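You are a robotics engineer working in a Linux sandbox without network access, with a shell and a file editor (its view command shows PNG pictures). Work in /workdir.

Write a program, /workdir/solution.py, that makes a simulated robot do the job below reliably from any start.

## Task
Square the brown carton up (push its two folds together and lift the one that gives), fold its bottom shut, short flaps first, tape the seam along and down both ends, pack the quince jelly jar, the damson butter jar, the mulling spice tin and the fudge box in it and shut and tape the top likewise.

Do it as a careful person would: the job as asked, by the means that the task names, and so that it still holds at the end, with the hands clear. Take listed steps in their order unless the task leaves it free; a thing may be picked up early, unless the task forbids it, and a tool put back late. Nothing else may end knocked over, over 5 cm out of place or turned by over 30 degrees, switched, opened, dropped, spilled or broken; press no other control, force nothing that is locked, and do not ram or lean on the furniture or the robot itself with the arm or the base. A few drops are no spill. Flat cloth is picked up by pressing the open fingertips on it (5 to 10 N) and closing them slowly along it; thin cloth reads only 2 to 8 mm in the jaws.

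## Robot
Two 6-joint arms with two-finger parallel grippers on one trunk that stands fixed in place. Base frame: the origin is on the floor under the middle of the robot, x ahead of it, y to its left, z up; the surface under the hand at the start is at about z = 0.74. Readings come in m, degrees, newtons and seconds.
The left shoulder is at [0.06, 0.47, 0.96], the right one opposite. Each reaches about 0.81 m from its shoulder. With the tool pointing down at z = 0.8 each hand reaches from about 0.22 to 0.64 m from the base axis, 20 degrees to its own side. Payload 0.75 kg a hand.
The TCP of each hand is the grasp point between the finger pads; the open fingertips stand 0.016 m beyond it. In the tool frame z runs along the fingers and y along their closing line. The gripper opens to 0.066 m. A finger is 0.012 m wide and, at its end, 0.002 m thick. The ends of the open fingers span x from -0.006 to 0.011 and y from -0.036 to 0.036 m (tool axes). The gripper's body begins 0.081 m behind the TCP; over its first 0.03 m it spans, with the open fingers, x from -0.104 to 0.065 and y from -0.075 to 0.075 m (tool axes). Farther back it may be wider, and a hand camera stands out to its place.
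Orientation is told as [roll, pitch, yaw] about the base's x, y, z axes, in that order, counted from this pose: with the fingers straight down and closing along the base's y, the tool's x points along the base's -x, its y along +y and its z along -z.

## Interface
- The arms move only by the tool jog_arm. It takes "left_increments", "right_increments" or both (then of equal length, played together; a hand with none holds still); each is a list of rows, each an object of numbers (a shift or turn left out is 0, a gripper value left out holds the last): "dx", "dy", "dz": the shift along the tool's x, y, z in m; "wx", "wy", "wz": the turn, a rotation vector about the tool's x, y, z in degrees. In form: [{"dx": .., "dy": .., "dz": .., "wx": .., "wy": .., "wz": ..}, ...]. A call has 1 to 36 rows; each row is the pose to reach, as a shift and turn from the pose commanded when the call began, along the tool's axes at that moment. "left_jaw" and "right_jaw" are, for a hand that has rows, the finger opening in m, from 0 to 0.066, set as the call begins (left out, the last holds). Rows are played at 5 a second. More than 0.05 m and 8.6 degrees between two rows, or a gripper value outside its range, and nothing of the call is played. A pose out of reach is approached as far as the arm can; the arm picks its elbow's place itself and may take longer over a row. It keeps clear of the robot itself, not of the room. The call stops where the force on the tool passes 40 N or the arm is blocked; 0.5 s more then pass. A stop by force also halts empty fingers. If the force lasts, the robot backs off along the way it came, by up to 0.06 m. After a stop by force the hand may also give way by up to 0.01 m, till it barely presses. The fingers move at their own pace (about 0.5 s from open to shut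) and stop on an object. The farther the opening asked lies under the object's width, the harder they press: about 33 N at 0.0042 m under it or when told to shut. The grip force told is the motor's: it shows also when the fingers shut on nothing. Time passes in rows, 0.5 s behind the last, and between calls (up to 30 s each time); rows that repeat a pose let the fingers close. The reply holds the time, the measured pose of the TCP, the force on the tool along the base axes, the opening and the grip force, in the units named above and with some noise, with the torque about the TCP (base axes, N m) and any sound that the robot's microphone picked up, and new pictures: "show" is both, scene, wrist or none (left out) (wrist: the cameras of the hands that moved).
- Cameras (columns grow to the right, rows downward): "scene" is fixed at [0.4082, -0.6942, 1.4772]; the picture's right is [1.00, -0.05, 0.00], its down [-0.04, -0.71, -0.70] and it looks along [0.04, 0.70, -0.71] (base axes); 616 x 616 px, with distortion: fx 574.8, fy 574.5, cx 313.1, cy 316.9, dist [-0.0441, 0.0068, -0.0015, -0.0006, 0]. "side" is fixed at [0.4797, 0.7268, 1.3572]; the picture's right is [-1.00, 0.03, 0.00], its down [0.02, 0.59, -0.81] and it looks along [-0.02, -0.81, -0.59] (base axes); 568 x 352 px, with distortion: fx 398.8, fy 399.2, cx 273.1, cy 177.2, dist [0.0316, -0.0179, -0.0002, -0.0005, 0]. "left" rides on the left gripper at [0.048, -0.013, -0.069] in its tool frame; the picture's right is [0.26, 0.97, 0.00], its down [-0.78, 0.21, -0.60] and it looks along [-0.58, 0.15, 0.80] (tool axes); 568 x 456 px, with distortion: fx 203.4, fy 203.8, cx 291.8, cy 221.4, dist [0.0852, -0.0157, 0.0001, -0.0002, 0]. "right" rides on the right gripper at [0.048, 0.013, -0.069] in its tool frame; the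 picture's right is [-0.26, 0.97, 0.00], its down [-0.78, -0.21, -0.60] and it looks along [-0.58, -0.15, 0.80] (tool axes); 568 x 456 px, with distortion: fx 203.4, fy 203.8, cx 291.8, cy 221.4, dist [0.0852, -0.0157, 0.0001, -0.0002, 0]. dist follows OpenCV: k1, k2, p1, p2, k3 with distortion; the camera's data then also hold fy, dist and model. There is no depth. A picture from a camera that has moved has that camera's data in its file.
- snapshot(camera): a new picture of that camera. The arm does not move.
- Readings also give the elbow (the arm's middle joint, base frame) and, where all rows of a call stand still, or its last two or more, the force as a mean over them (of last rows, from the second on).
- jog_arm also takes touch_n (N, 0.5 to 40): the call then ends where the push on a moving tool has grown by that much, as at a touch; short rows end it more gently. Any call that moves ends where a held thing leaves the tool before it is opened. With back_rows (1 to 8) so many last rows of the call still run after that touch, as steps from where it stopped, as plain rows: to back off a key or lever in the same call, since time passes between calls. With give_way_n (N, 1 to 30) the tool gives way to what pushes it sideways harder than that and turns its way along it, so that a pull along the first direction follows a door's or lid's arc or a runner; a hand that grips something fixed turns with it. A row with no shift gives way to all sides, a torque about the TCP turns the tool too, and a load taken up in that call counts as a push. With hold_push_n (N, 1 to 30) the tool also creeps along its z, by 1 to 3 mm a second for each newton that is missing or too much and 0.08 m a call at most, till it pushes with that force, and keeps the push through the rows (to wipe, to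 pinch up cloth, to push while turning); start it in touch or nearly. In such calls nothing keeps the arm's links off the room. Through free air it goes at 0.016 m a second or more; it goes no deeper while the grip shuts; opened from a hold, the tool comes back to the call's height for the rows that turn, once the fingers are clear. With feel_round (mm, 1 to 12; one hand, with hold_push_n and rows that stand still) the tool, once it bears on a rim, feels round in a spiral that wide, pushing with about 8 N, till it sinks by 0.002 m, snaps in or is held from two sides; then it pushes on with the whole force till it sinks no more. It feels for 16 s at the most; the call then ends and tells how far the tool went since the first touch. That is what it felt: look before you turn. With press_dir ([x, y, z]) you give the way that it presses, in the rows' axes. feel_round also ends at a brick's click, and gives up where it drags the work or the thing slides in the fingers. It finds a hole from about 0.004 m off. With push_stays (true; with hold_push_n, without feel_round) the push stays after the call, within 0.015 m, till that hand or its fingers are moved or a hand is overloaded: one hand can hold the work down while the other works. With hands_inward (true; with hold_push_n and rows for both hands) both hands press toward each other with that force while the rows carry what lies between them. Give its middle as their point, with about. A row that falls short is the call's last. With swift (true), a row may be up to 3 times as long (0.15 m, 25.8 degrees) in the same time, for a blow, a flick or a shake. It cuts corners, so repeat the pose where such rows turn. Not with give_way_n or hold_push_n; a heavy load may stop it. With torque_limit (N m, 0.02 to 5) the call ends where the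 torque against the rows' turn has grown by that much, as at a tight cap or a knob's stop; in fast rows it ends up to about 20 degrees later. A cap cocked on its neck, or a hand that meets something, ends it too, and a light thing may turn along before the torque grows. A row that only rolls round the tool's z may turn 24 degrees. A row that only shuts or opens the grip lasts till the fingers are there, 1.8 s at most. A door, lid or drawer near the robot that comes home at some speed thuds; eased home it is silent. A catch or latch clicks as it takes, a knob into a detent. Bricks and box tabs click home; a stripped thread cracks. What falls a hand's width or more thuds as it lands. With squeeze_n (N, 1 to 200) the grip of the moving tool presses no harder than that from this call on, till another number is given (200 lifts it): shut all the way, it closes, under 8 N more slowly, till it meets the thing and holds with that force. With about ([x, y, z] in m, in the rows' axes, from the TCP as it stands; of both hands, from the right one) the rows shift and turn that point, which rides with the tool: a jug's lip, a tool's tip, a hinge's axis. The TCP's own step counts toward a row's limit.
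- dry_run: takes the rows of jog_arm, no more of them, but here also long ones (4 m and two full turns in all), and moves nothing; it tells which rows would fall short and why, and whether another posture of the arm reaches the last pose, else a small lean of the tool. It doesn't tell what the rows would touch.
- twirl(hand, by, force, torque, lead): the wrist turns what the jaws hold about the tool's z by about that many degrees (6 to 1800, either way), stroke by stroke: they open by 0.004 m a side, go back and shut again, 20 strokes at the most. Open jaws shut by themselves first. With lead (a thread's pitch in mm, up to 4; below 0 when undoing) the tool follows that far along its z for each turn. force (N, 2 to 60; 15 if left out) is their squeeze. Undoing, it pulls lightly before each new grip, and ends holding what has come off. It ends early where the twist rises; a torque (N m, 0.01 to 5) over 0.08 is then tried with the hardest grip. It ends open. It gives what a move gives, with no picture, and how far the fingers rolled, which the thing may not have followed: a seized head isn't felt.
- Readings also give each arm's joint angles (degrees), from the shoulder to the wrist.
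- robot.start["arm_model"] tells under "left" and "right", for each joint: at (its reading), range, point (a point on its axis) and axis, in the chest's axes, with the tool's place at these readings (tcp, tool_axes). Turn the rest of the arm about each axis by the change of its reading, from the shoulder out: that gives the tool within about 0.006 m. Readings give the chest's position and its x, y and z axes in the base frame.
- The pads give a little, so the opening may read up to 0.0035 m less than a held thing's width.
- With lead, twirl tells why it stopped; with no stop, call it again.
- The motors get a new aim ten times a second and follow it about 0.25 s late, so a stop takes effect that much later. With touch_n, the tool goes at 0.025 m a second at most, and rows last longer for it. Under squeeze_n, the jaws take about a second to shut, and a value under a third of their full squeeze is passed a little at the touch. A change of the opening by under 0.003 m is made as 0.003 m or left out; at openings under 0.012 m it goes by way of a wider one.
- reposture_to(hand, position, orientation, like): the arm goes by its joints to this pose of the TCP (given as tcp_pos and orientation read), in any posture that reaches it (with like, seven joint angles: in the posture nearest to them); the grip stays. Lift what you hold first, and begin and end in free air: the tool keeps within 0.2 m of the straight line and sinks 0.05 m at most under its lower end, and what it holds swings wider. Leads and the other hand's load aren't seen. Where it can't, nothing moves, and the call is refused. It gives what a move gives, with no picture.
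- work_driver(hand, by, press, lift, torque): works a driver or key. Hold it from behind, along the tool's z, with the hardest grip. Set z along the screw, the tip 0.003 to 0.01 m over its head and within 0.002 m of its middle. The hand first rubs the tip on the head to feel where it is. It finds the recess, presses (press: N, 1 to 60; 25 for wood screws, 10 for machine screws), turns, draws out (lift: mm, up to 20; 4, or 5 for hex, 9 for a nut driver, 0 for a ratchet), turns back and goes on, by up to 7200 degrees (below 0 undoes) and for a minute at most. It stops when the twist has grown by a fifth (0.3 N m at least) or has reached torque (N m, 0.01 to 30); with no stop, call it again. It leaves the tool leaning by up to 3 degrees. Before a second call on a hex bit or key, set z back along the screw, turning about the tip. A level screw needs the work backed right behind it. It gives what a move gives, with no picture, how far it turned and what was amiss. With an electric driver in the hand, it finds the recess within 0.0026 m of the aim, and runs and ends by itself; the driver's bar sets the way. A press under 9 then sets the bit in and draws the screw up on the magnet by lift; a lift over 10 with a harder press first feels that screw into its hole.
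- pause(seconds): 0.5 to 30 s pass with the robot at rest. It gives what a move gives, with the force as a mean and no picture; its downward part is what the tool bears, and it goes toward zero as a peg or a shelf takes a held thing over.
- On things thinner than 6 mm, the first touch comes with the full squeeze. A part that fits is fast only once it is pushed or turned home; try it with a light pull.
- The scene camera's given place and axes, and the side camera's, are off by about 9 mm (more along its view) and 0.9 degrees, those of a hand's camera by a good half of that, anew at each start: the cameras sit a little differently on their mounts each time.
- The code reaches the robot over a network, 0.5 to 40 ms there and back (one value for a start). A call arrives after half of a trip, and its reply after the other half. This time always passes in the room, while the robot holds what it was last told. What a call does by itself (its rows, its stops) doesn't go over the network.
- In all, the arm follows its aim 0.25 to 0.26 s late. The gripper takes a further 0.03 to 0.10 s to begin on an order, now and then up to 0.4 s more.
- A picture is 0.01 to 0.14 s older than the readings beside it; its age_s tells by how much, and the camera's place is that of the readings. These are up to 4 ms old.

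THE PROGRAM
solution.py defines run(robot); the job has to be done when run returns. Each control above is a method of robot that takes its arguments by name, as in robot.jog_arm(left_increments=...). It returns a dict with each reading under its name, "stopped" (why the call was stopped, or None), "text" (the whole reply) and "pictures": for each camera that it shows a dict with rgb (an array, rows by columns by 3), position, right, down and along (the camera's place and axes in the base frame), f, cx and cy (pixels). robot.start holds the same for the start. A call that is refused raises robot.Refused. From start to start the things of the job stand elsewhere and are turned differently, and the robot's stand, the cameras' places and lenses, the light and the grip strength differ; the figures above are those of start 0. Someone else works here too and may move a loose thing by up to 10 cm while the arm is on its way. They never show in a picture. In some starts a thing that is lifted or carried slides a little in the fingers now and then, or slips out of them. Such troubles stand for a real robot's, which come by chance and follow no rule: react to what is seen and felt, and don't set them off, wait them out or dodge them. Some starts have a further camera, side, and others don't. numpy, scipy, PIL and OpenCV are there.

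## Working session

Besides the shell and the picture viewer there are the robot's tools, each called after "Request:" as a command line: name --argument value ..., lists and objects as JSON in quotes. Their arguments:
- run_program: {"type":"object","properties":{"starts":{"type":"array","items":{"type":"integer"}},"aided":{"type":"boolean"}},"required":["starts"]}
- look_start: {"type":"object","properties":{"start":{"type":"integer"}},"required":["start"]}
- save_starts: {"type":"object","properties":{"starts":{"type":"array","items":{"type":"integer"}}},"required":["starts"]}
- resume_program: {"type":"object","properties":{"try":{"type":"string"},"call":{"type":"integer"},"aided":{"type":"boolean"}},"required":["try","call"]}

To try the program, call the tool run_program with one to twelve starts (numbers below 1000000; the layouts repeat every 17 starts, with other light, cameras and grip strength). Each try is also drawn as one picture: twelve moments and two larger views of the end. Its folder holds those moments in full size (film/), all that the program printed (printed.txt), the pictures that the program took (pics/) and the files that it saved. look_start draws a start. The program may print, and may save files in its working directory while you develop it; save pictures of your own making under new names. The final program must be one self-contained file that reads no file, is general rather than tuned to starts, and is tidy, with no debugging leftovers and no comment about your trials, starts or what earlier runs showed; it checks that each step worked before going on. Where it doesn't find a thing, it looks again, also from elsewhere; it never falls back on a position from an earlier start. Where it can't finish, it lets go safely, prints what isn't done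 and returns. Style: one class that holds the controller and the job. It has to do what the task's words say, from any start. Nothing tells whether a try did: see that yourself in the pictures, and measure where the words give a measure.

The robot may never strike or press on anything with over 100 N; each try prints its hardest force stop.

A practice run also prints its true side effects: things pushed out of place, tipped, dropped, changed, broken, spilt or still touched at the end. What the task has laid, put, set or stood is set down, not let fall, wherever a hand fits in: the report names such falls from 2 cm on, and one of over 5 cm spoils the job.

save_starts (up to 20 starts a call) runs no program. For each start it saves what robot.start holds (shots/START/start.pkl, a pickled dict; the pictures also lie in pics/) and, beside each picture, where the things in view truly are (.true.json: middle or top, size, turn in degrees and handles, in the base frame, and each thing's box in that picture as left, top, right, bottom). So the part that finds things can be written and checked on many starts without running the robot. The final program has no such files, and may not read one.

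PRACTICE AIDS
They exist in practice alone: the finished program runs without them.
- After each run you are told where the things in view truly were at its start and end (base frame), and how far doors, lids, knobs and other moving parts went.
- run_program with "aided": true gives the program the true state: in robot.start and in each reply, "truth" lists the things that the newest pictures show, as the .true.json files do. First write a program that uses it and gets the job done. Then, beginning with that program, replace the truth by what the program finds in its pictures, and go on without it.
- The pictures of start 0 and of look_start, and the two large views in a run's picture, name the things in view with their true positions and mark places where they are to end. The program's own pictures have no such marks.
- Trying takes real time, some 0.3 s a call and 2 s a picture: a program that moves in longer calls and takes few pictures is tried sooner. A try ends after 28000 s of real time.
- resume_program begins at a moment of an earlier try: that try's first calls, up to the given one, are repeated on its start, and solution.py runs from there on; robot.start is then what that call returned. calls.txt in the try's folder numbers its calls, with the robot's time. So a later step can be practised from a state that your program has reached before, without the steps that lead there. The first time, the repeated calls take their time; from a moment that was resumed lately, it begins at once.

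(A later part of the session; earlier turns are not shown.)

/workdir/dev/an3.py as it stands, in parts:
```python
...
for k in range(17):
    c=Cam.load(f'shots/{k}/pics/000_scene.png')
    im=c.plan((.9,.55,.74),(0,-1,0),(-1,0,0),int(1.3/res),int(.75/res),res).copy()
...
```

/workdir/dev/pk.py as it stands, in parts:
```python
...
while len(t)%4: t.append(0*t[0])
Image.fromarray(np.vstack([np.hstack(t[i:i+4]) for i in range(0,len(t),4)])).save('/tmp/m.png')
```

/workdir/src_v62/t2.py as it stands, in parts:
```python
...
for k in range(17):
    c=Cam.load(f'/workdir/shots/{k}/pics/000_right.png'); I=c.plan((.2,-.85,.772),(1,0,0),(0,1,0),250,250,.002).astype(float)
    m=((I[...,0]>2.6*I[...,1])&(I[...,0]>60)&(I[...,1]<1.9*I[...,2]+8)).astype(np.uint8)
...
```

View /workdir/runs/063_start207/film.png

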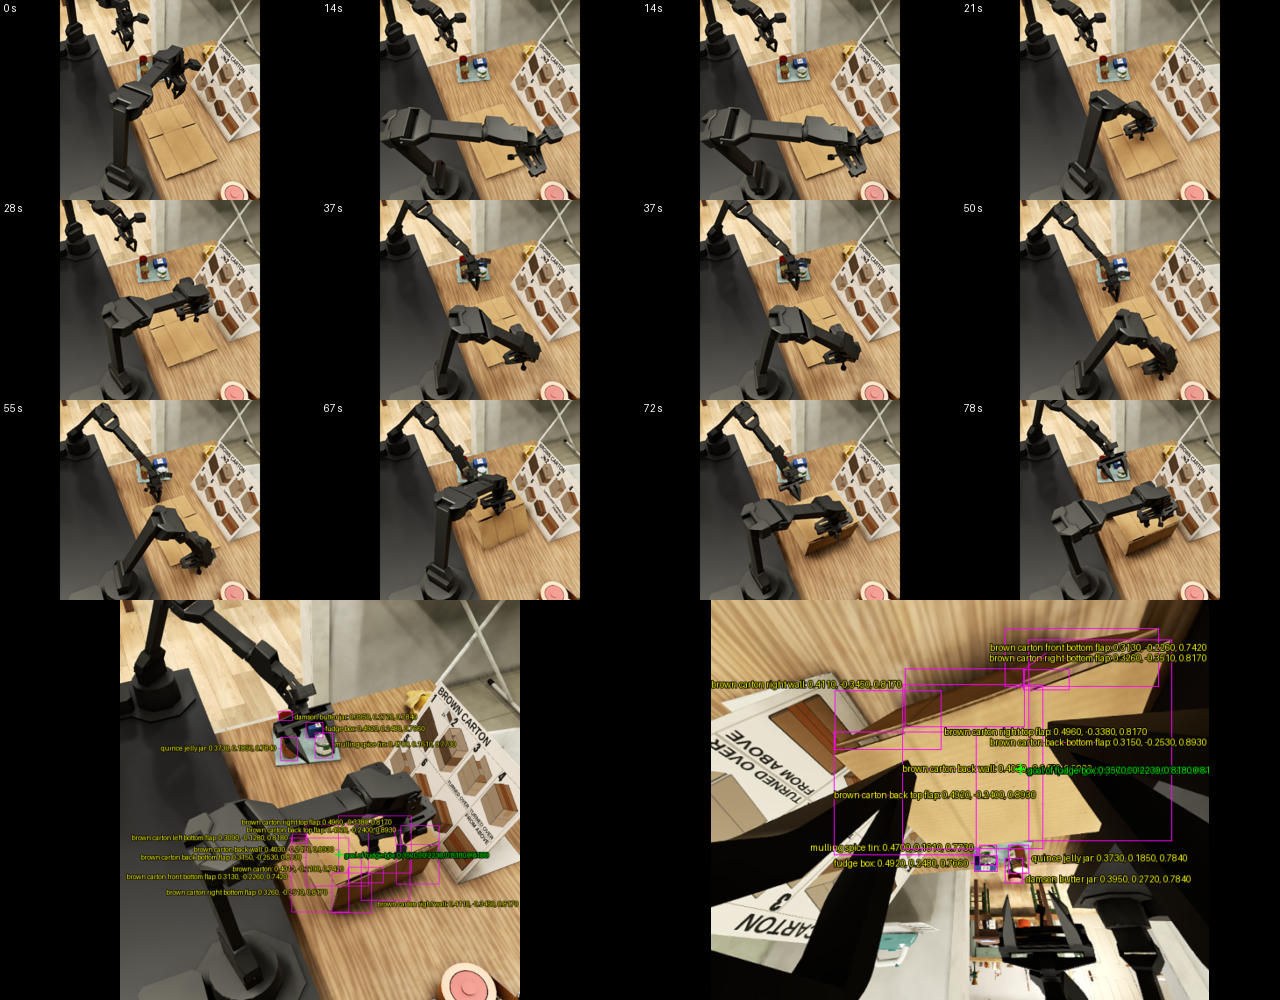

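```bash
cd /workdir/runs/063_start210/pics; python3 - <<'E'
import cv2,numpy as np
rows=[]
for g in (['000_scene','000_side','000_left','000_right'],['004_scene','005_side','006_left','007_right'],['025_scene','026_side','027_left','028_right'],['031_scene','032_side','033_left','034_right']):
    r=[]
    for n in g:
        im=cv2.imread(n+'.png'); s=min(380/im.shape[1],320/im.shape[0]); im=cv2.resize(im,None,fx=s,fy=s,interpolation=cv2.INTER_AREA); o=np.zeros((320,380,3),np.uint8); o[:im.shape[0],:im.shape[1]]=im; cv2.putText(o,n,(3,14),0,.5,(0,255,255),1); r.append(o)
    rows.append(np.hstack(r))
cv2.imwrite('/tmp/m.png',np.vstack(rows))
E
cat 006_left.json
```

```text
{"position": [0.2717, 0.1287, 1.1159], "right": [-0.2492, 0.9654, -0.077], "down": [0.5996, 0.2163, 0.7705], "along": [0.7605, 0.1459, -0.6328], "f": 203.4, "cx": 291.8, "cy": 221.4, "fy": 203.8, "dist": [0.0852, -0.0157, 0.0001, -0.0002, 0], "model": "radial", "age_s": 0.036}
```

View /tmp/m.png

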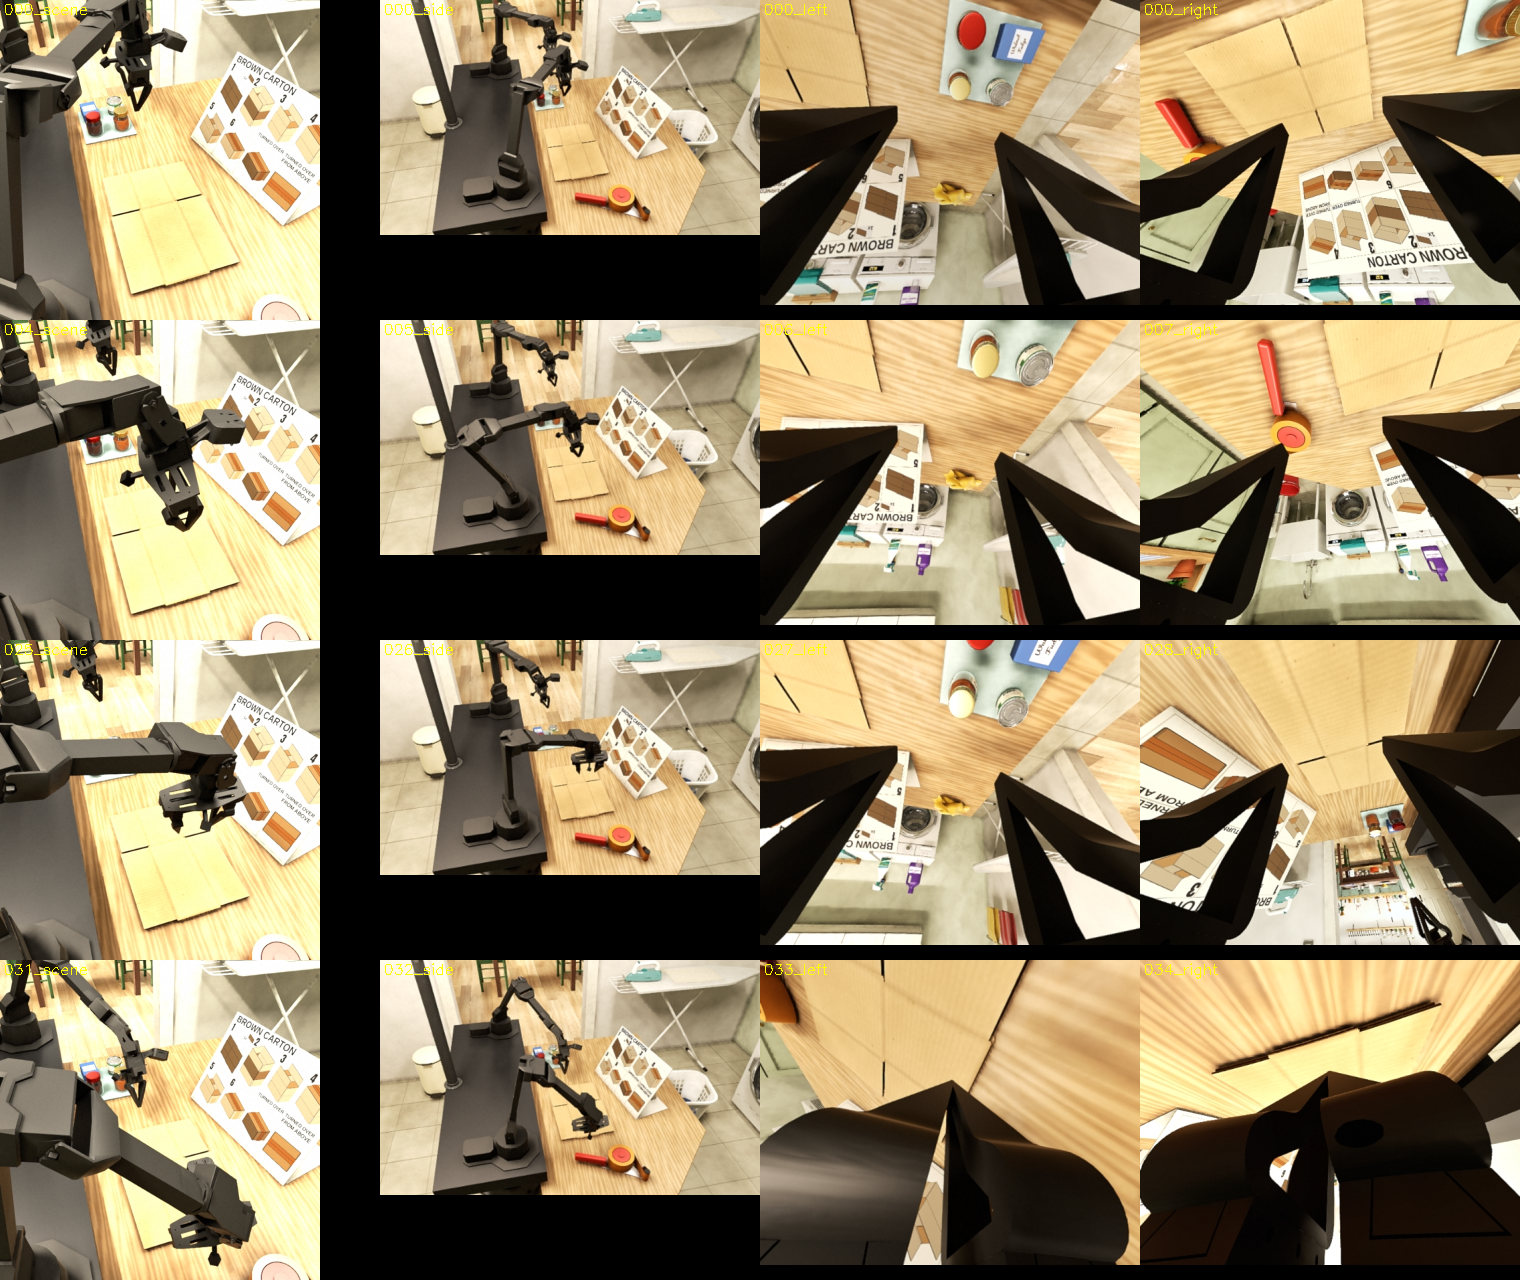

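Request:
save_starts --starts '[207,210,211,300,301,302,303,304,305,306,307,308,309,310,311,312,313,314,315,316]'

```text
shots/207: start.pkl, pics/000_scene.true.json, pics/000_right.true.json, pics/000_left.true.json, pics/000_side.true.json
shots/210: start.pkl, pics/000_scene.true.json, pics/000_right.true.json, pics/000_left.true.json, pics/000_side.true.json
shots/211: start.pkl, pics/000_scene.true.json, pics/000_right.true.json, pics/000_left.true.json, pics/000_side.true.json
shots/300: start.pkl, pics/000_scene.true.json, pics/000_right.true.json, pics/000_left.true.json, pics/000_side.true.json
shots/301: start.pkl, pics/000_scene.true.json, pics/000_right.true.json, pics/000_left.true.json, pics/000_side.true.json
shots/302: start.pkl, pics/000_scene.true.json, pics/000_right.true.json, pics/000_left.true.json, pics/000_side.true.json
shots/303: start.pkl, pics/000_scene.true.json, pics/000_right.true.json, pics/000_left.true.json, pics/000_side.true.json
shots/304: start.pkl, pics/000_scene.true.json, pics/000_right.true.json, pics/000_left.true.json, pics/000_side.true.json
shots/305: start.pkl, pics/000_scene.true.json, pics/000_right.true.json, pics/000_left.true.json, pics/000_side.true.json
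shots/306: start.pkl, pics/000_scene.true.json, pics/000_right.true.json, pics/000_left.true.json, pics/000_side.true.json
shots/307: start.pkl, pics/000_scene.true.json, pics/000_right.true.json, pics/000_left.true.json, pics/000_side.true.json
shots/308: start.pkl, pics/000_scene.true.json, pics/000_right.true.json, pics/000_left.true.json, pics/000_side.true.json
shots/309: start.pkl, pics/000_scene.true.json, pics/000_right.true.json, pics/000_left.true.json, pics/000_side.true.json
shots/310: start.pkl, pics/000_scene.true.json, pics/000_right.true.json, pics/000_left.true.json, pics/000_side.true.json
shots/311: start.pkl, pics/000_scene.true.json, pics/000_right.true.json, pics/000_left.true.json, pics/000_side.true.json
shots/312: start.pkl, pics/000_scene.true.json, pics/000_right.true.json, pics/000_left.true.json, pics/000_side.true.json
shots/313: start.pkl, pics/000_scene.true.json, pics/000_right.true.json, pics/000_left.true.json, pics/000_side.true.json
shots/314: start.pkl, pics/000_scene.true.json, pics/000_right.true.json, pics/000_left.true.json, pics/000_side.true.json
shots/315: start.pkl, pics/000_scene.true.json, pics/000_right.true.json, pics/000_left.true.json, pics/000_side.true.json
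shots/316: start.pkl, pics/000_scene.true.json, pics/000_right.true.json, pics/000_left.true.json, pics/000_side.true.json
```

Request:
save_starts --starts '[317,318,319,320,321,322,323,324,325,326,327,328,329,330,331,332,333,334,335,336]'

```text
shots/317: start.pkl, pics/000_scene.true.json, pics/000_right.true.json, pics/000_left.true.json, pics/000_side.true.json
shots/318: start.pkl, pics/000_scene.true.json, pics/000_right.true.json, pics/000_left.true.json, pics/000_side.true.json
shots/319: start.pkl, pics/000_scene.true.json, pics/000_right.true.json, pics/000_left.true.json, pics/000_side.true.json
shots/320: start.pkl, pics/000_scene.true.json, pics/000_right.true.json, pics/000_left.true.json, pics/000_side.true.json
shots/321: start.pkl, pics/000_scene.true.json, pics/000_right.true.json, pics/000_left.true.json, pics/000_side.true.json
shots/322: start.pkl, pics/000_scene.true.json, pics/000_right.true.json, pics/000_left.true.json, pics/000_side.true.json
shots/323: start.pkl, pics/000_scene.true.json, pics/000_right.true.json, pics/000_left.true.json, pics/000_side.true.json
shots/324: start.pkl, pics/000_scene.true.json, pics/000_right.true.json, pics/000_left.true.json, pics/000_side.true.json
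shots/325: start.pkl, pics/000_scene.true.json, pics/000_right.true.json, pics/000_left.true.json, pics/000_side.true.json
shots/326: start.pkl, pics/000_scene.true.json, pics/000_right.true.json, pics/000_left.true.json, pics/000_side.true.json
shots/327: start.pkl, pics/000_scene.true.json, pics/000_right.true.json, pics/000_left.true.json, pics/000_side.true.json
shots/328: start.pkl, pics/000_scene.true.json, pics/000_right.true.json, pics/000_left.true.json, pics/000_side.true.json
shots/329: start.pkl, pics/000_scene.true.json, pics/000_right.true.json, pics/000_left.true.json, pics/000_side.true.json
shots/330: start.pkl, pics/000_scene.true.json, pics/000_right.true.json, pics/000_left.true.json, pics/000_side.true.json
shots/331: start.pkl, pics/000_scene.true.json, pics/000_right.true.json, pics/000_left.true.json, pics/000_side.true.json
shots/332: start.pkl, pics/000_scene.true.json, pics/000_right.true.json, pics/000_left.true.json, pics/000_side.true.json
shots/333: start.pkl, pics/000_scene.true.json, pics/000_right.true.json, pics/000_left.true.json, pics/000_side.true.json
shots/334: start.pkl, pics/000_scene.true.json, pics/000_right.true.json, pics/000_left.true.json, pics/000_side.true.json
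shots/335: start.pkl, pics/000_scene.true.json, pics/000_right.true.json, pics/000_left.true.json, pics/000_side.true.json
shots/336: start.pkl, pics/000_scene.true.json, pics/000_right.true.json, pics/000_left.true.json, pics/000_side.true.json
```

Request:
save_starts --starts '[337,338,339,340,341,342,343,344,345,346,347,348,349,350,351,352,353,354,355,356]'

```text
shots/337: start.pkl, pics/000_scene.true.json, pics/000_right.true.json, pics/000_left.true.json, pics/000_side.true.json
shots/338: start.pkl, pics/000_scene.true.json, pics/000_right.true.json, pics/000_left.true.json, pics/000_side.true.json
shots/339: start.pkl, pics/000_scene.true.json, pics/000_right.true.json, pics/000_left.true.json, pics/000_side.true.json
shots/340: start.pkl, pics/000_scene.true.json, pics/000_right.true.json, pics/000_left.true.json, pics/000_side.true.json
shots/341: start.pkl, pics/000_scene.true.json, pics/000_right.true.json, pics/000_left.true.json, pics/000_side.true.json
shots/342: start.pkl, pics/000_scene.true.json, pics/000_right.true.json, pics/000_left.true.json, pics/000_side.true.json
shots/343: start.pkl, pics/000_scene.true.json, pics/000_right.true.json, pics/000_left.true.json, pics/000_side.true.json
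shots/344: start.pkl, pics/000_scene.true.json, pics/000_right.true.json, pics/000_left.true.json, pics/000_side.true.json
shots/345: start.pkl, pics/000_scene.true.json, pics/000_right.true.json, pics/000_left.true.json, pics/000_side.true.json
shots/346: start.pkl, pics/000_scene.true.json, pics/000_right.true.json, pics/000_left.true.json, pics/000_side.true.json
shots/347: start.pkl, pics/000_scene.true.json, pics/000_right.true.json, pics/000_left.true.json, pics/000_side.true.json
shots/348: start.pkl, pics/000_scene.true.json, pics/000_right.true.json, pics/000_left.true.json, pics/000_side.true.json
shots/349: start.pkl, pics/000_scene.true.json, pics/000_right.true.json, pics/000_left.true.json, pics/000_side.true.json
shots/350: start.pkl, pics/000_scene.true.json, pics/000_right.true.json, pics/000_left.true.json, pics/000_side.true.json
shots/351: start.pkl, pics/000_scene.true.json, pics/000_right.true.json, pics/000_left.true.json, pics/000_side.true.json
shots/352: start.pkl, pics/000_scene.true.json, pics/000_right.true.json, pics/000_left.true.json, pics/000_side.true.json
shots/353: start.pkl, pics/000_scene.true.json, pics/000_right.true.json, pics/000_left.true.json, pics/000_side.true.json
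shots/354: start.pkl, pics/000_scene.true.json, pics/000_right.true.json, pics/000_left.true.json, pics/000_side.true.json
shots/355: start.pkl, pics/000_scene.true.json, pics/000_right.true.json, pics/000_left.true.json, pics/000_side.true.json
shots/356: start.pkl, pics/000_scene.true.json, pics/000_right.true.json, pics/000_left.true.json, pics/000_side.true.json
```

```bash
ls /workdir/shots | sort -n | tr '\n' ' '; cat /workdir/dev/first2.py | head -40; cat /workdir/dev/ov.py | head -30
```

```text
0 1 2 3 4 5 6 7 8 9 10 11 12 13 14 15 16 207 210 211 300 301 302 303 304 305 306 307 308 309 310 311 312 313 314 315 316 317 318 319 320 321 322 323 324 325 326 327 328 329 330 331 332 333 334 335 336 337 338 339 340 341 342 343 344 345 346 347 348 349 350 351 352 353 354 355 356 from replay import *
from multiprocessing import Pool
import os
def one(k):
    j=make(k); T={}
    for f in glob.glob(f'/workdir/shots/{k}/pics/*.true.json'): T.update({t['name']:t for t in json.load(open(f))['things']})
    V=[j.view_of(c,j.robot.start['pictures'][c]) for c in j.cameras]; c=np.array(T['brown carton']['centre'][:2]); o=[]
    for d in ((0,.1),(0,-.1),(.07,0),(.04,.05),(0,.05),(0,-.04)):
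        j.centre=c+d; s,_,a=j.fit_carton(V,*j.expectation(vec(.01,4,.5)))
        if np.abs(s[:2]-c).max()>.015: o.append(round(a.sum()))
    return k,len(V),o
with Pool(2) as p: print(p.map(one,range(17)))
"overlay the read arm on a scene/side picture"
import sys,pickle,glob,numpy as np,cv2
from cam import *
import geo
from scipy.spatial.transform import Rotation as R
from PIL import Image
import os
def sums(d):
    if not os.path.exists(d+'/sums.pkl'):
        pickle.dump({f:int(np.array(Image.open(f).convert('RGB')).sum()) for f in sorted(glob.glob(d+'/pics/*.png'))},open(d+'/sums.pkl','wb'))
    return pickle.load(open(d+'/sums.pkl','rb'))
def pics_of(d,look):
    S=sums(d); return {c:f for c,p in look['pics'].items() for f,v in S.items() if v==p['sum'] and f.endswith('_'+c+'.png')}
if __name__=='__main__':
    ims=[]
    for spec in sys.argv[1:]:
        run,name,idx,cam=spec.split(':'); d='/workdir/runs/'+run
        l=[l for l in pickle.load(open(d+'/looks.pkl','rb')) if l['at'][0]==name][int(idx)]
        c=Cam.load(pics_of(d,l)[cam]); im=cv2.resize(np.uint8(255*(c.rgb/255.)**.55),None,fx=3,fy=3,interpolation=cv2.INTER_CUBIC); r=l['L']
        for h in ('left','right'):
            A=R.from_euler('xyz',r[h+'_orientation'],degrees=True).as_matrix()@np.diag([-1,1,-1.])
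            P=r[h+'_tcp_pos']+geo.hand(r[h+'_grip_width'])@A.T
            for u in c.px(np.r_[P,[r[h+'_elbow']],[r[h+'_tcp_pos']-.2*A[:,2]]]):
                if np.isfinite(u).all(): cv2.circle(im,tuple(int(x) for x in u*3+1),2,(0,255,0),-1)
        u=(c.px(np.array(r['right_tcp_pos'])+[0,0,.05])*3).astype(int); im=np.pad(im,((400,400),(400,400),(0,0)))
        ims.append(im[u[1]+50:u[1]+750,u[0]+50:u[0]+750])
    Image.fromarray(np.hstack(ims)).save('/tmp/m.png')
```

```bash
cd /workdir; ls; ls src dev; wc -l src/*.py; cat src/a_eyes.py
```

```text
__pycache__
dev
pics
runs
shots
solution.py
src
src_v59
src_v61
src_v62
start0
dev:
__pycache__
all.pkl
an1.py
an2.py
an3.py
an4.py
an5.py
an6.py
an7.py
an8.py
apex.py
batch.py
cam.py
cmp.py
col.py
crop.py
data.py
dfl.py
e1.py
e10.py
e11.py
e12.py
e13.py
e14.py
e15.py
e16.py
e17.py
e18.py
e19.py
e2.py
e20.py
e21.py
e22.py
e23.py
e24.py
e25.py
e26.py
e3.py
e4.py
e5.py
e6.py
e7.py
e8.py
e9.py
ey.py
fake.py
final_v63.py
first.py
first2.py
fl.py
geo.py
gunfit.py
gunfit2.py
gv.py
hands.pkl
inside.py
jump.py
lg.sh
lib0.py
lk.py
mk.sh
mont.py
mv.py
nl.py
nw.py
nw2.py
ov.py
pk.py
reg.py
reg2.py
rep.pkl
replay.py
replay_all.py
s2.sh
s3.sh
seat.py
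seat2.py
seats.pkl
seatv.py
sh.sh
sq.py
st.py
states.pkl
tb.py
things.py
tv.py
var
wall.py
xt.py
xy.py
zc.py
zg.py

src:
a_eyes.py
a_math.py
b_motion.py
build.sh
c_sight.py
d_job.py
ed.py
fake2.py
guns.json
t1.py
t2.py
unused.py
w_dev.py
wrap.py
x_flip.py
x_pop.py
x_sh.py
x_tape.py
z_final.py
   250 src/a_eyes.py
   168 src/a_math.py
   192 src/b_motion.py
   321 src/c_sight.py
   804 src/d_job.py
     4 src/ed.py
   125 src/fake2.py
    14 src/t1.py
    11 src/t2.py
    24 src/unused.py
   219 src/w_dev.py
    31 src/wrap.py
    26 src/x_flip.py
    36 src/x_pop.py
    19 src/x_sh.py
    58 src/x_tape.py
    16 src/z_final.py
  2318 total


def carton_plates(shear, upper, lower):
    """Corners (12, 4, 3) of the walls and flaps in the carton's a, b, h; `upper` and `lower` are flap angles."""
    slant, up = HALF_WIDE * vec(sin(shear), cos(shear), 0), vec(0, 0, 1)
    corners = [vec(HALF_LONG * a, 0, 0) + b * slant for a, b in ((1, -1), (1, 1), (-1, 1), (-1, -1), (1, -1))]
    plates = []
    for side, (first, last) in enumerate(zip(corners, corners[1:])):
        along = (last - first) / np.linalg.norm(last - first)
        inward = vec(-along[1], along[0], 0)
        drop, inset, length = (0.004, 0.006, 0.078) if side in (FAR, NEAR) else (0.0, 0.003, FLAP)
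        for hinge, reach, inset in ((drop, (2 * drop - WALL) * up, 0),
                                    (drop, length * (sin(upper[side]) * inward + cos(upper[side]) * up), inset),
                                    (WALL - drop, length * (sin(lower[side]) * inward - cos(lower[side]) * up), inset)):
            p, q = first + inset * along - hinge * up, last - inset * along - hinge * up
            plates.append([p, q, q + reach, p + reach])
    return np.array(plates)


def unit(vectors):
    return vectors / np.maximum(np.linalg.norm(vectors, axis=-1, keepdims=True), 1e-9)


def project(view, camera, points):
    """Pixels and depths of points for a camera given as (place, axes)."""
    local = (points - camera[0]) @ camera[1]
    return local[..., :2] / np.maximum(local[..., 2:], 0.01) * view['focal'] + view['middle'], local[..., 2]


def hidden(points, eye, plates):
    """Which points lie behind one of the plates."""
    first, second = plates[:, 1] - plates[:, 0], plates[:, 3] - plates[:, 0]
    normal = unit(np.cross(first, second))
    rays = points - eye
    slope = rays @ normal.T
    part = np.sum((plates[:, 0] - eye) * normal, axis=1) / np.where(np.abs(slope) < 1e-9, 1e-9, slope)
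    hit = eye + part[..., None] * rays[:, None] - plates[:, 0]
    inside = np.ones(part.shape, bool)
    for edge in (first, second):
        inside &= np.abs(np.sum(hit * edge, axis=2) / np.sum(edge ** 2, axis=1) - 0.5) < 0.5
    return np.any(inside & (part > 0) & ((1 - part) * np.abs(slope) > 0.0019), axis=1)


def warmth(rgb):
    """Hue (0 is red, 1 yellow) and saturation of warm colours."""
    red, green, blue = np.moveaxis(rgb, -1, 0)
    return (green - blue + 2) / np.maximum(red - blue + 4, 1), (red - blue) / (red + 8)


def prepare(picture):
    """A picture without distortion, with maps of brightness, hue, saturation, card colour and what is not robot."""
    focal, middle = vec(picture['f'], picture.get('fy', picture['f'])), vec(picture['cx'], picture['cy'])
    lens = np.array([[focal[0], 0, middle[0]], [0, focal[1], middle[1]], [0, 0, 1]])
    rgb = cv2.undistort(np.ascontiguousarray(picture['rgb']), lens, np.array(picture.get('dist', np.zeros(5)), float))
    rgb = cv2.GaussianBlur(rgb.astype(np.float32), (0, 0), 0.7)
    soft = cv2.GaussianBlur(rgb, (0, 0), 1.0)
    red, (hue, saturation) = soft[..., 0], warmth(soft)
    wood = (np.abs(hue - 0.55) < 0.25) & (saturation > 0.15) & (red > 90)
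    card = (np.abs(hue - 0.57) < 0.22) & (saturation > 0.27) & (red > 24)
    robot = ((red < 100) & (saturation < 0.3) & (saturation > -0.7)) | (red < 24)
    robot = cv2.dilate(cv2.morphologyEx(robot.astype(np.uint8), cv2.MORPH_OPEN, np.ones((7, 7))), np.ones((7, 7)))
    shades = np.log(rgb + 14) @ np.float32([[0.33, 1, 1], [0.34, -2, 0], [0.33, 1, -1]])
    left, _, right = np.linalg.svd(np.array([picture['right'], picture['down'], picture['along']], float).T)
    return {'rgb': rgb, 'focal': focal, 'middle': middle,
            'camera': (np.array(picture['position'], float), left @ right),
            'maps': np.dstack([shades, card, 1 - robot]).astype(np.float32),
            'wood': (np.median(hue[wood]), np.median(saturation[wood])) if wood.any() else (0.57, 0.4)}


def outline_places():
    """Short pieces of a plate's outline, the hinge first: start, end and a point inside, in parts of its sides."""
    ring = np.array([[0, 0], [1, 0], [1, 1], [0, 1], [0, 0]], float)
    return np.array([[p + (q - p) * (k + part) / count + depth * vec(p[1] - q[1], q[0] - p[0])
                      for part, depth in ((0.1, 0), (0.9, 0), (0.5, 0.05))]
                     for p, q, count in zip(ring, ring[1:], (7, 3, 7, 3)) for k in range(count)])


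OUTLINE = outline_places()


def edge_pieces(plates, eye=None):
    """The outlines' pieces in space, on the faces that are turned to the eye."""
    spans, corner = plates[:, [1, 3]] - plates[:, :1], plates[:, 0]
    if eye is not None:
        normal = unit(np.cross(spans[:, 0], spans[:, 1]))
        facing = np.sum(normal * unit(eye - plates.mean(axis=1)), axis=1)
        corner = corner + 0.0017 * normal * np.tanh(8 * facing)[:, None]
    return (corner[:, None, None] + OUTLINE @ spans[:, None]).reshape(-1, 3, 3)


def pieces_in_view(view, camera, pieces, plates, margin):
    """The pieces' pixels and depths, and which of them the camera can see past the plates."""
    pixels, depth = project(view, camera, pieces)
    size = vec(*view['rgb'].shape[1::-1])
    seen = ((depth.min(axis=1) > 0.04) & np.all(np.abs(pixels[:, 2] - size / 2) < size / 2 + margin, axis=1)
            & (np.linalg.norm(pixels[:, 0] - pixels[:, 1], axis=1) > 3))
    seen[seen] = ~hidden(pieces[seen, :2].mean(axis=1), camera[0], plates)
    return pixels, depth[:, 2], seen


def edge_odds(view, pixels, reach):
    """For each piece and each shift across it, in pixels: how much more likely a card edge is there than by chance."""
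    along = pixels[:, 1] - pixels[:, 0]
    across = unit(along[:, ::-1] * vec(-1, 1))
    across *= np.where(np.sum(across * (pixels[:, 2] - pixels[:, 0]), axis=1) < 0, -1, 1)[:, None]
    grid = (pixels[:, None, None, 0] + np.linspace(0, 1, 7)[:, None, None] * along[:, None, None]
            + np.arange(-reach, reach + 1)[:, None] * across[:, None, None]).astype(np.float32)
    flat = grid.reshape(len(grid), -1, 2)
    samples = np.dstack([cv2.remap(view['maps'][..., part], flat, None, cv2.INTER_LINEAR)
                         for part in (slice(3), slice(3, 5))])
    profile = samples.reshape(*grid.shape[:3], 5).mean(axis=1)
    shades, card, known = profile[..., :3], profile[..., 3], np.clip(4 * profile[..., 4] - 3, 0, 1)
    slope, curve = (gaussian_filter1d(shades, 1.0, axis=1, order=order) for order in (1, 2))
    energy = slope ** 2 + 1.7 * curve ** 2
    noise = np.median(energy, axis=1, keepdims=True) + vec(0.003, 0.002, 0.003) ** 2
    strength = np.sum(energy / noise, axis=2)
    peak = strength / maximum_filter1d(strength + 1e-6, 7, axis=1)
    edge = strength ** 1.5 / (strength ** 1.5 + 25 ** 1.5) * peak ** 2
    card = maximum_filter1d(card, 5, axis=1, origin=-2)
    edge *= card * known
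    clutter = gaussian_filter1d(edge, 15, axis=1) + 0.04
    return across, known * (0.2 + 0.2 * card + 0.65 * edge / clutter) + 1 - known


def pick(table, shifts):
    middle = table.shape[1] // 2
    return table[np.arange(len(table)), np.clip(np.rint(shifts).astype(int) + middle, 0, 2 * middle)]


def best_shift(gain, odds, rng, draws=2500):
    """Searches for the standard normal z under which the pieces, shifted by gain @ z, lie best on edges."""
    _, sizes, ways = np.linalg.svd(gain, full_matrices=False)
    sizes, ways = sizes[:14] / np.sqrt(len(gain)), ways[:14]
    gain, trials = gain @ ways.T, rng.normal(size=(3 * draws, len(ways)))
    trials[0] = 0
    for blur in np.geomspace(np.clip(sizes[0] / 3.5, 1.6, 7), 1.6, 5):
        table = np.log(gaussian_filter1d(odds, blur, axis=1)).astype(np.float32)
        scores = np.sqrt(blur / 1.6) * pick(table, trials @ gain.T).sum(axis=1) - np.sum(trials ** 2, axis=1)
        order = np.argsort(-scores)[:40]
        best = trials[order]
        trials = best[rng.integers(len(best), size=draws)]
        trials += rng.normal(size=trials.shape) * np.minimum(0.5, 0.6 * blur / (sizes + 1e-9)) * rng.random((draws, 1))
        trials[:len(best)] = best
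    return best[0] @ ways


def nearest_edges(odds, shifts, blur):
    """Where the edges nearest to the shifted pieces lie, and how sure each is."""
    offsets = np.arange(odds.shape[1]) - odds.shape[1] // 2
    kernel = np.exp(-0.5 * ((offsets - shifts[:, None]) / blur) ** 2) / (2.5 * blur)
    weights = kernel * np.maximum(odds - 1, 0)
    mass = weights.sum(axis=1) + 1e-9
    return weights @ offsets / mass, mass / (mass + 0.7)


def find_corner(bright, pixels):
    """The pixel near pixels[0] where a dark wedge, with sides toward the other two pixels, ends; and its contrast."""
    grid = np.mgrid[-14:15, -14:15].T
    near = np.linalg.norm(grid, axis=2) < 14.5
    inside = np.all(grid @ np.linalg.inv(pixels[1:] - pixels[0]) >= 0, axis=2)
    rim = near & ~inside & (cv2.dilate(np.uint8(inside), np.ones((11, 11))) > 0)
    score = cv2.filter2D(np.clip(bright, 50, 130), -1, rim / rim.sum() - (inside & near) / (inside & near).sum())
    column, row = pixels[0].astype(int) - 40
    _, contrast, _, place = cv2.minMaxLoc(score[row:row + 81, column:column + 81])
    return vec(column, row) + place, contrast


def first_doubt():
    """The covariance of the state before anything is seen; the joints' errors partly cancel at the fingers."""
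    ties = np.eye(6)
    for first, second, tie in ((0, 3, -0.8), (1, 2, -0.55), (2, 4, -0.45)):
        ties[first, second] = ties[second, first] = tie
    joints = vec(1.1, 0.55, 0.65, 3.0, 1.5, 2.0)
    doubt = np.zeros((STATE_SIZE, STATE_SIZE))
    for name in CAMERAS:
        hand = name in HANDS
        doubt[MOUNT[name], MOUNT[name]] = np.diag(np.repeat((0.0045, 0.4) if hand else (0.007, 0.6), 3) ** 2)
        doubt[JOINTS[name], JOINTS[name]] = hand * ties * np.outer(joints, joints)
    return doubt


def plan_view(view, camera, middle, reach, cell):
    """The picture as seen from straight above, for things at the height of `middle`; rows run along y."""
    steps = np.arange(-round(reach / cell), round(reach / cell) + 1) * cell
    pixels, depth = project(view, camera, middle + np.dstack([*np.meshgrid(steps, steps), np.zeros((len(steps),) * 2)]))
    pixels = np.where(depth[..., None] > 0.03, pixels, -9).astype(np.float32)
    return [cv2.remap(image, pixels, None, cv2.INTER_LINEAR) for image in (view['rgb'], view['maps'][..., 4])]


def above(value, least, span):
    return np.clip((value - least) / span, 0, 1)


def tints(rgb, wood):
    """How much each pixel is of each of the things' colours, from 0 to 1, given the table's hue and saturation."""
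    (red, green, blue), (hue, saturation) = np.moveaxis(rgb, -1, 0), warmth(rgb)
    yellower, deeper, glare = hue - wood[0], saturation - wood[1], above(rgb.min(axis=-1), 205, 25)
    return {'red': above(0.38, hue, 0.12) * above(saturation, 0.15, 0.15) * above(red, 25, 20),
            'gold': np.maximum(above(yellower + 0.6 * deeper, 0.05, 0.08) * above(yellower, -0.01, 0.04)
                               * above(1.25, hue, 0.2) * above(saturation, 0.1, 0.12), 0.7 * glare),
            'steel': np.maximum(above(-deeper, 0.05, 0.08) * above(red - green, -6, 10) * above(red, 50, 30), glare),
            'blue': above(blue - red, 15, 25) * above(blue - green, 5, 20),
            'white': above(rgb.min(axis=-1) / (rgb.max(axis=-1) + 8), 0.65, 0.15) * above(red, 90, 50), None: 0 * red}


def edge_field(image, floor):
    """The edges' directions as doubled angles, of length 1 where they are much stronger than the floor."""
    down, right = (np.atleast_3d(slope) for slope in np.gradient(image, axis=(0, 1)))
    power = np.sum(right ** 2 + down ** 2, axis=2, keepdims=True) + floor ** 2
    return np.dstack([np.sum(right ** 2 - down ** 2, axis=2), np.sum(2 * right * down, axis=2)]) / power


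def disc(radius, u=0.0, v=0.0):
    return np.array([(u + radius * cos(angle), v + radius * sin(angle)) for angle in range(0, 360, 10)])


def oblong(first, last, half_width, v=0.0):
    return np.array([(first, v - half_width), (last, v - half_width), (last, v + half_width), (first, v + half_width)])


def template(outline, size, cell):
    """Weights for the colour inside an outline against that round it, and for edges along it."""
    corners = np.int32(16 * (outline / cell + size))
    mask = cv2.fillPoly(np.zeros((2 * size + 1,) * 2, np.uint8), [corners], 255, cv2.LINE_AA, 4) / 255
    rim = cv2.dilate(mask, np.ones((2 * round(0.006 / cell) + 1,) * 2)) - mask
    edges = edge_field(cv2.GaussianBlur(mask, (0, 0), 0.8), 0.3)
    colour = mask / mask.sum() - 0.7 * rim / rim.sum()
    return np.float32(np.dstack([colour, 1.5 * edges / np.linalg.norm(edges, axis=2).sum()]))


# The things from above: height, outline and colour of their tops
SHAPES = {'fudge box': [(BOARD + 0.036, oblong(-0.0255, 0.0255, 0.0385), 'blue'),
                        (BOARD + 0.036, oblong(-0.021, 0.021, 0.0155), 'white')],
          'spice tin': [(BOARD + 0.05, disc(0.0255), 'steel')],
          'quince jar': [(BOARD + 0.072, disc(0.0222), 'gold')],
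          'damson jar': [(BOARD + 0.072, disc(0.0222), 'red')],
          'tape gun': [(TABLE + 0.056, disc(0.036, 0.0345, 0.009), 'red'),
                       (TABLE + 0.054, disc(0.053, 0.0345, 0.009), None),
                       (TABLE + 0.043, oblong(-0.142, -0.018, 0.011, -0.0165), 'red')]}

YAWS = {'fudge box': np.arange(0, 180, 12.0), 'tape gun': np.arange(-66, 67, 6.0)}

# The gun as the hand's own camera sees it: the hub's face, the head end of the handle and arcs of the roll's two rims
GUN_PARTS = [np.c_[disc(0.036, 0.0345, 0.009), np.full(36, 0.027)],
             np.array([(u, -0.0165 + side * (0.011 - bevel), w)
                       for u, bevel in ((-0.085, 0), (-0.021, 0), (-0.018, 0.003))
                       for side in (-1, 1) for w in (0.014 - bevel, -0.02)]),
             np.array([[(0.0345 + 0.051 * cos(angle), 0.009 + 0.051 * sin(angle), w)
                        for angle in np.linspace(first, first + 65, 31)]
                       for w, first in ((0.026, 150), (-0.023, 130))])]
```

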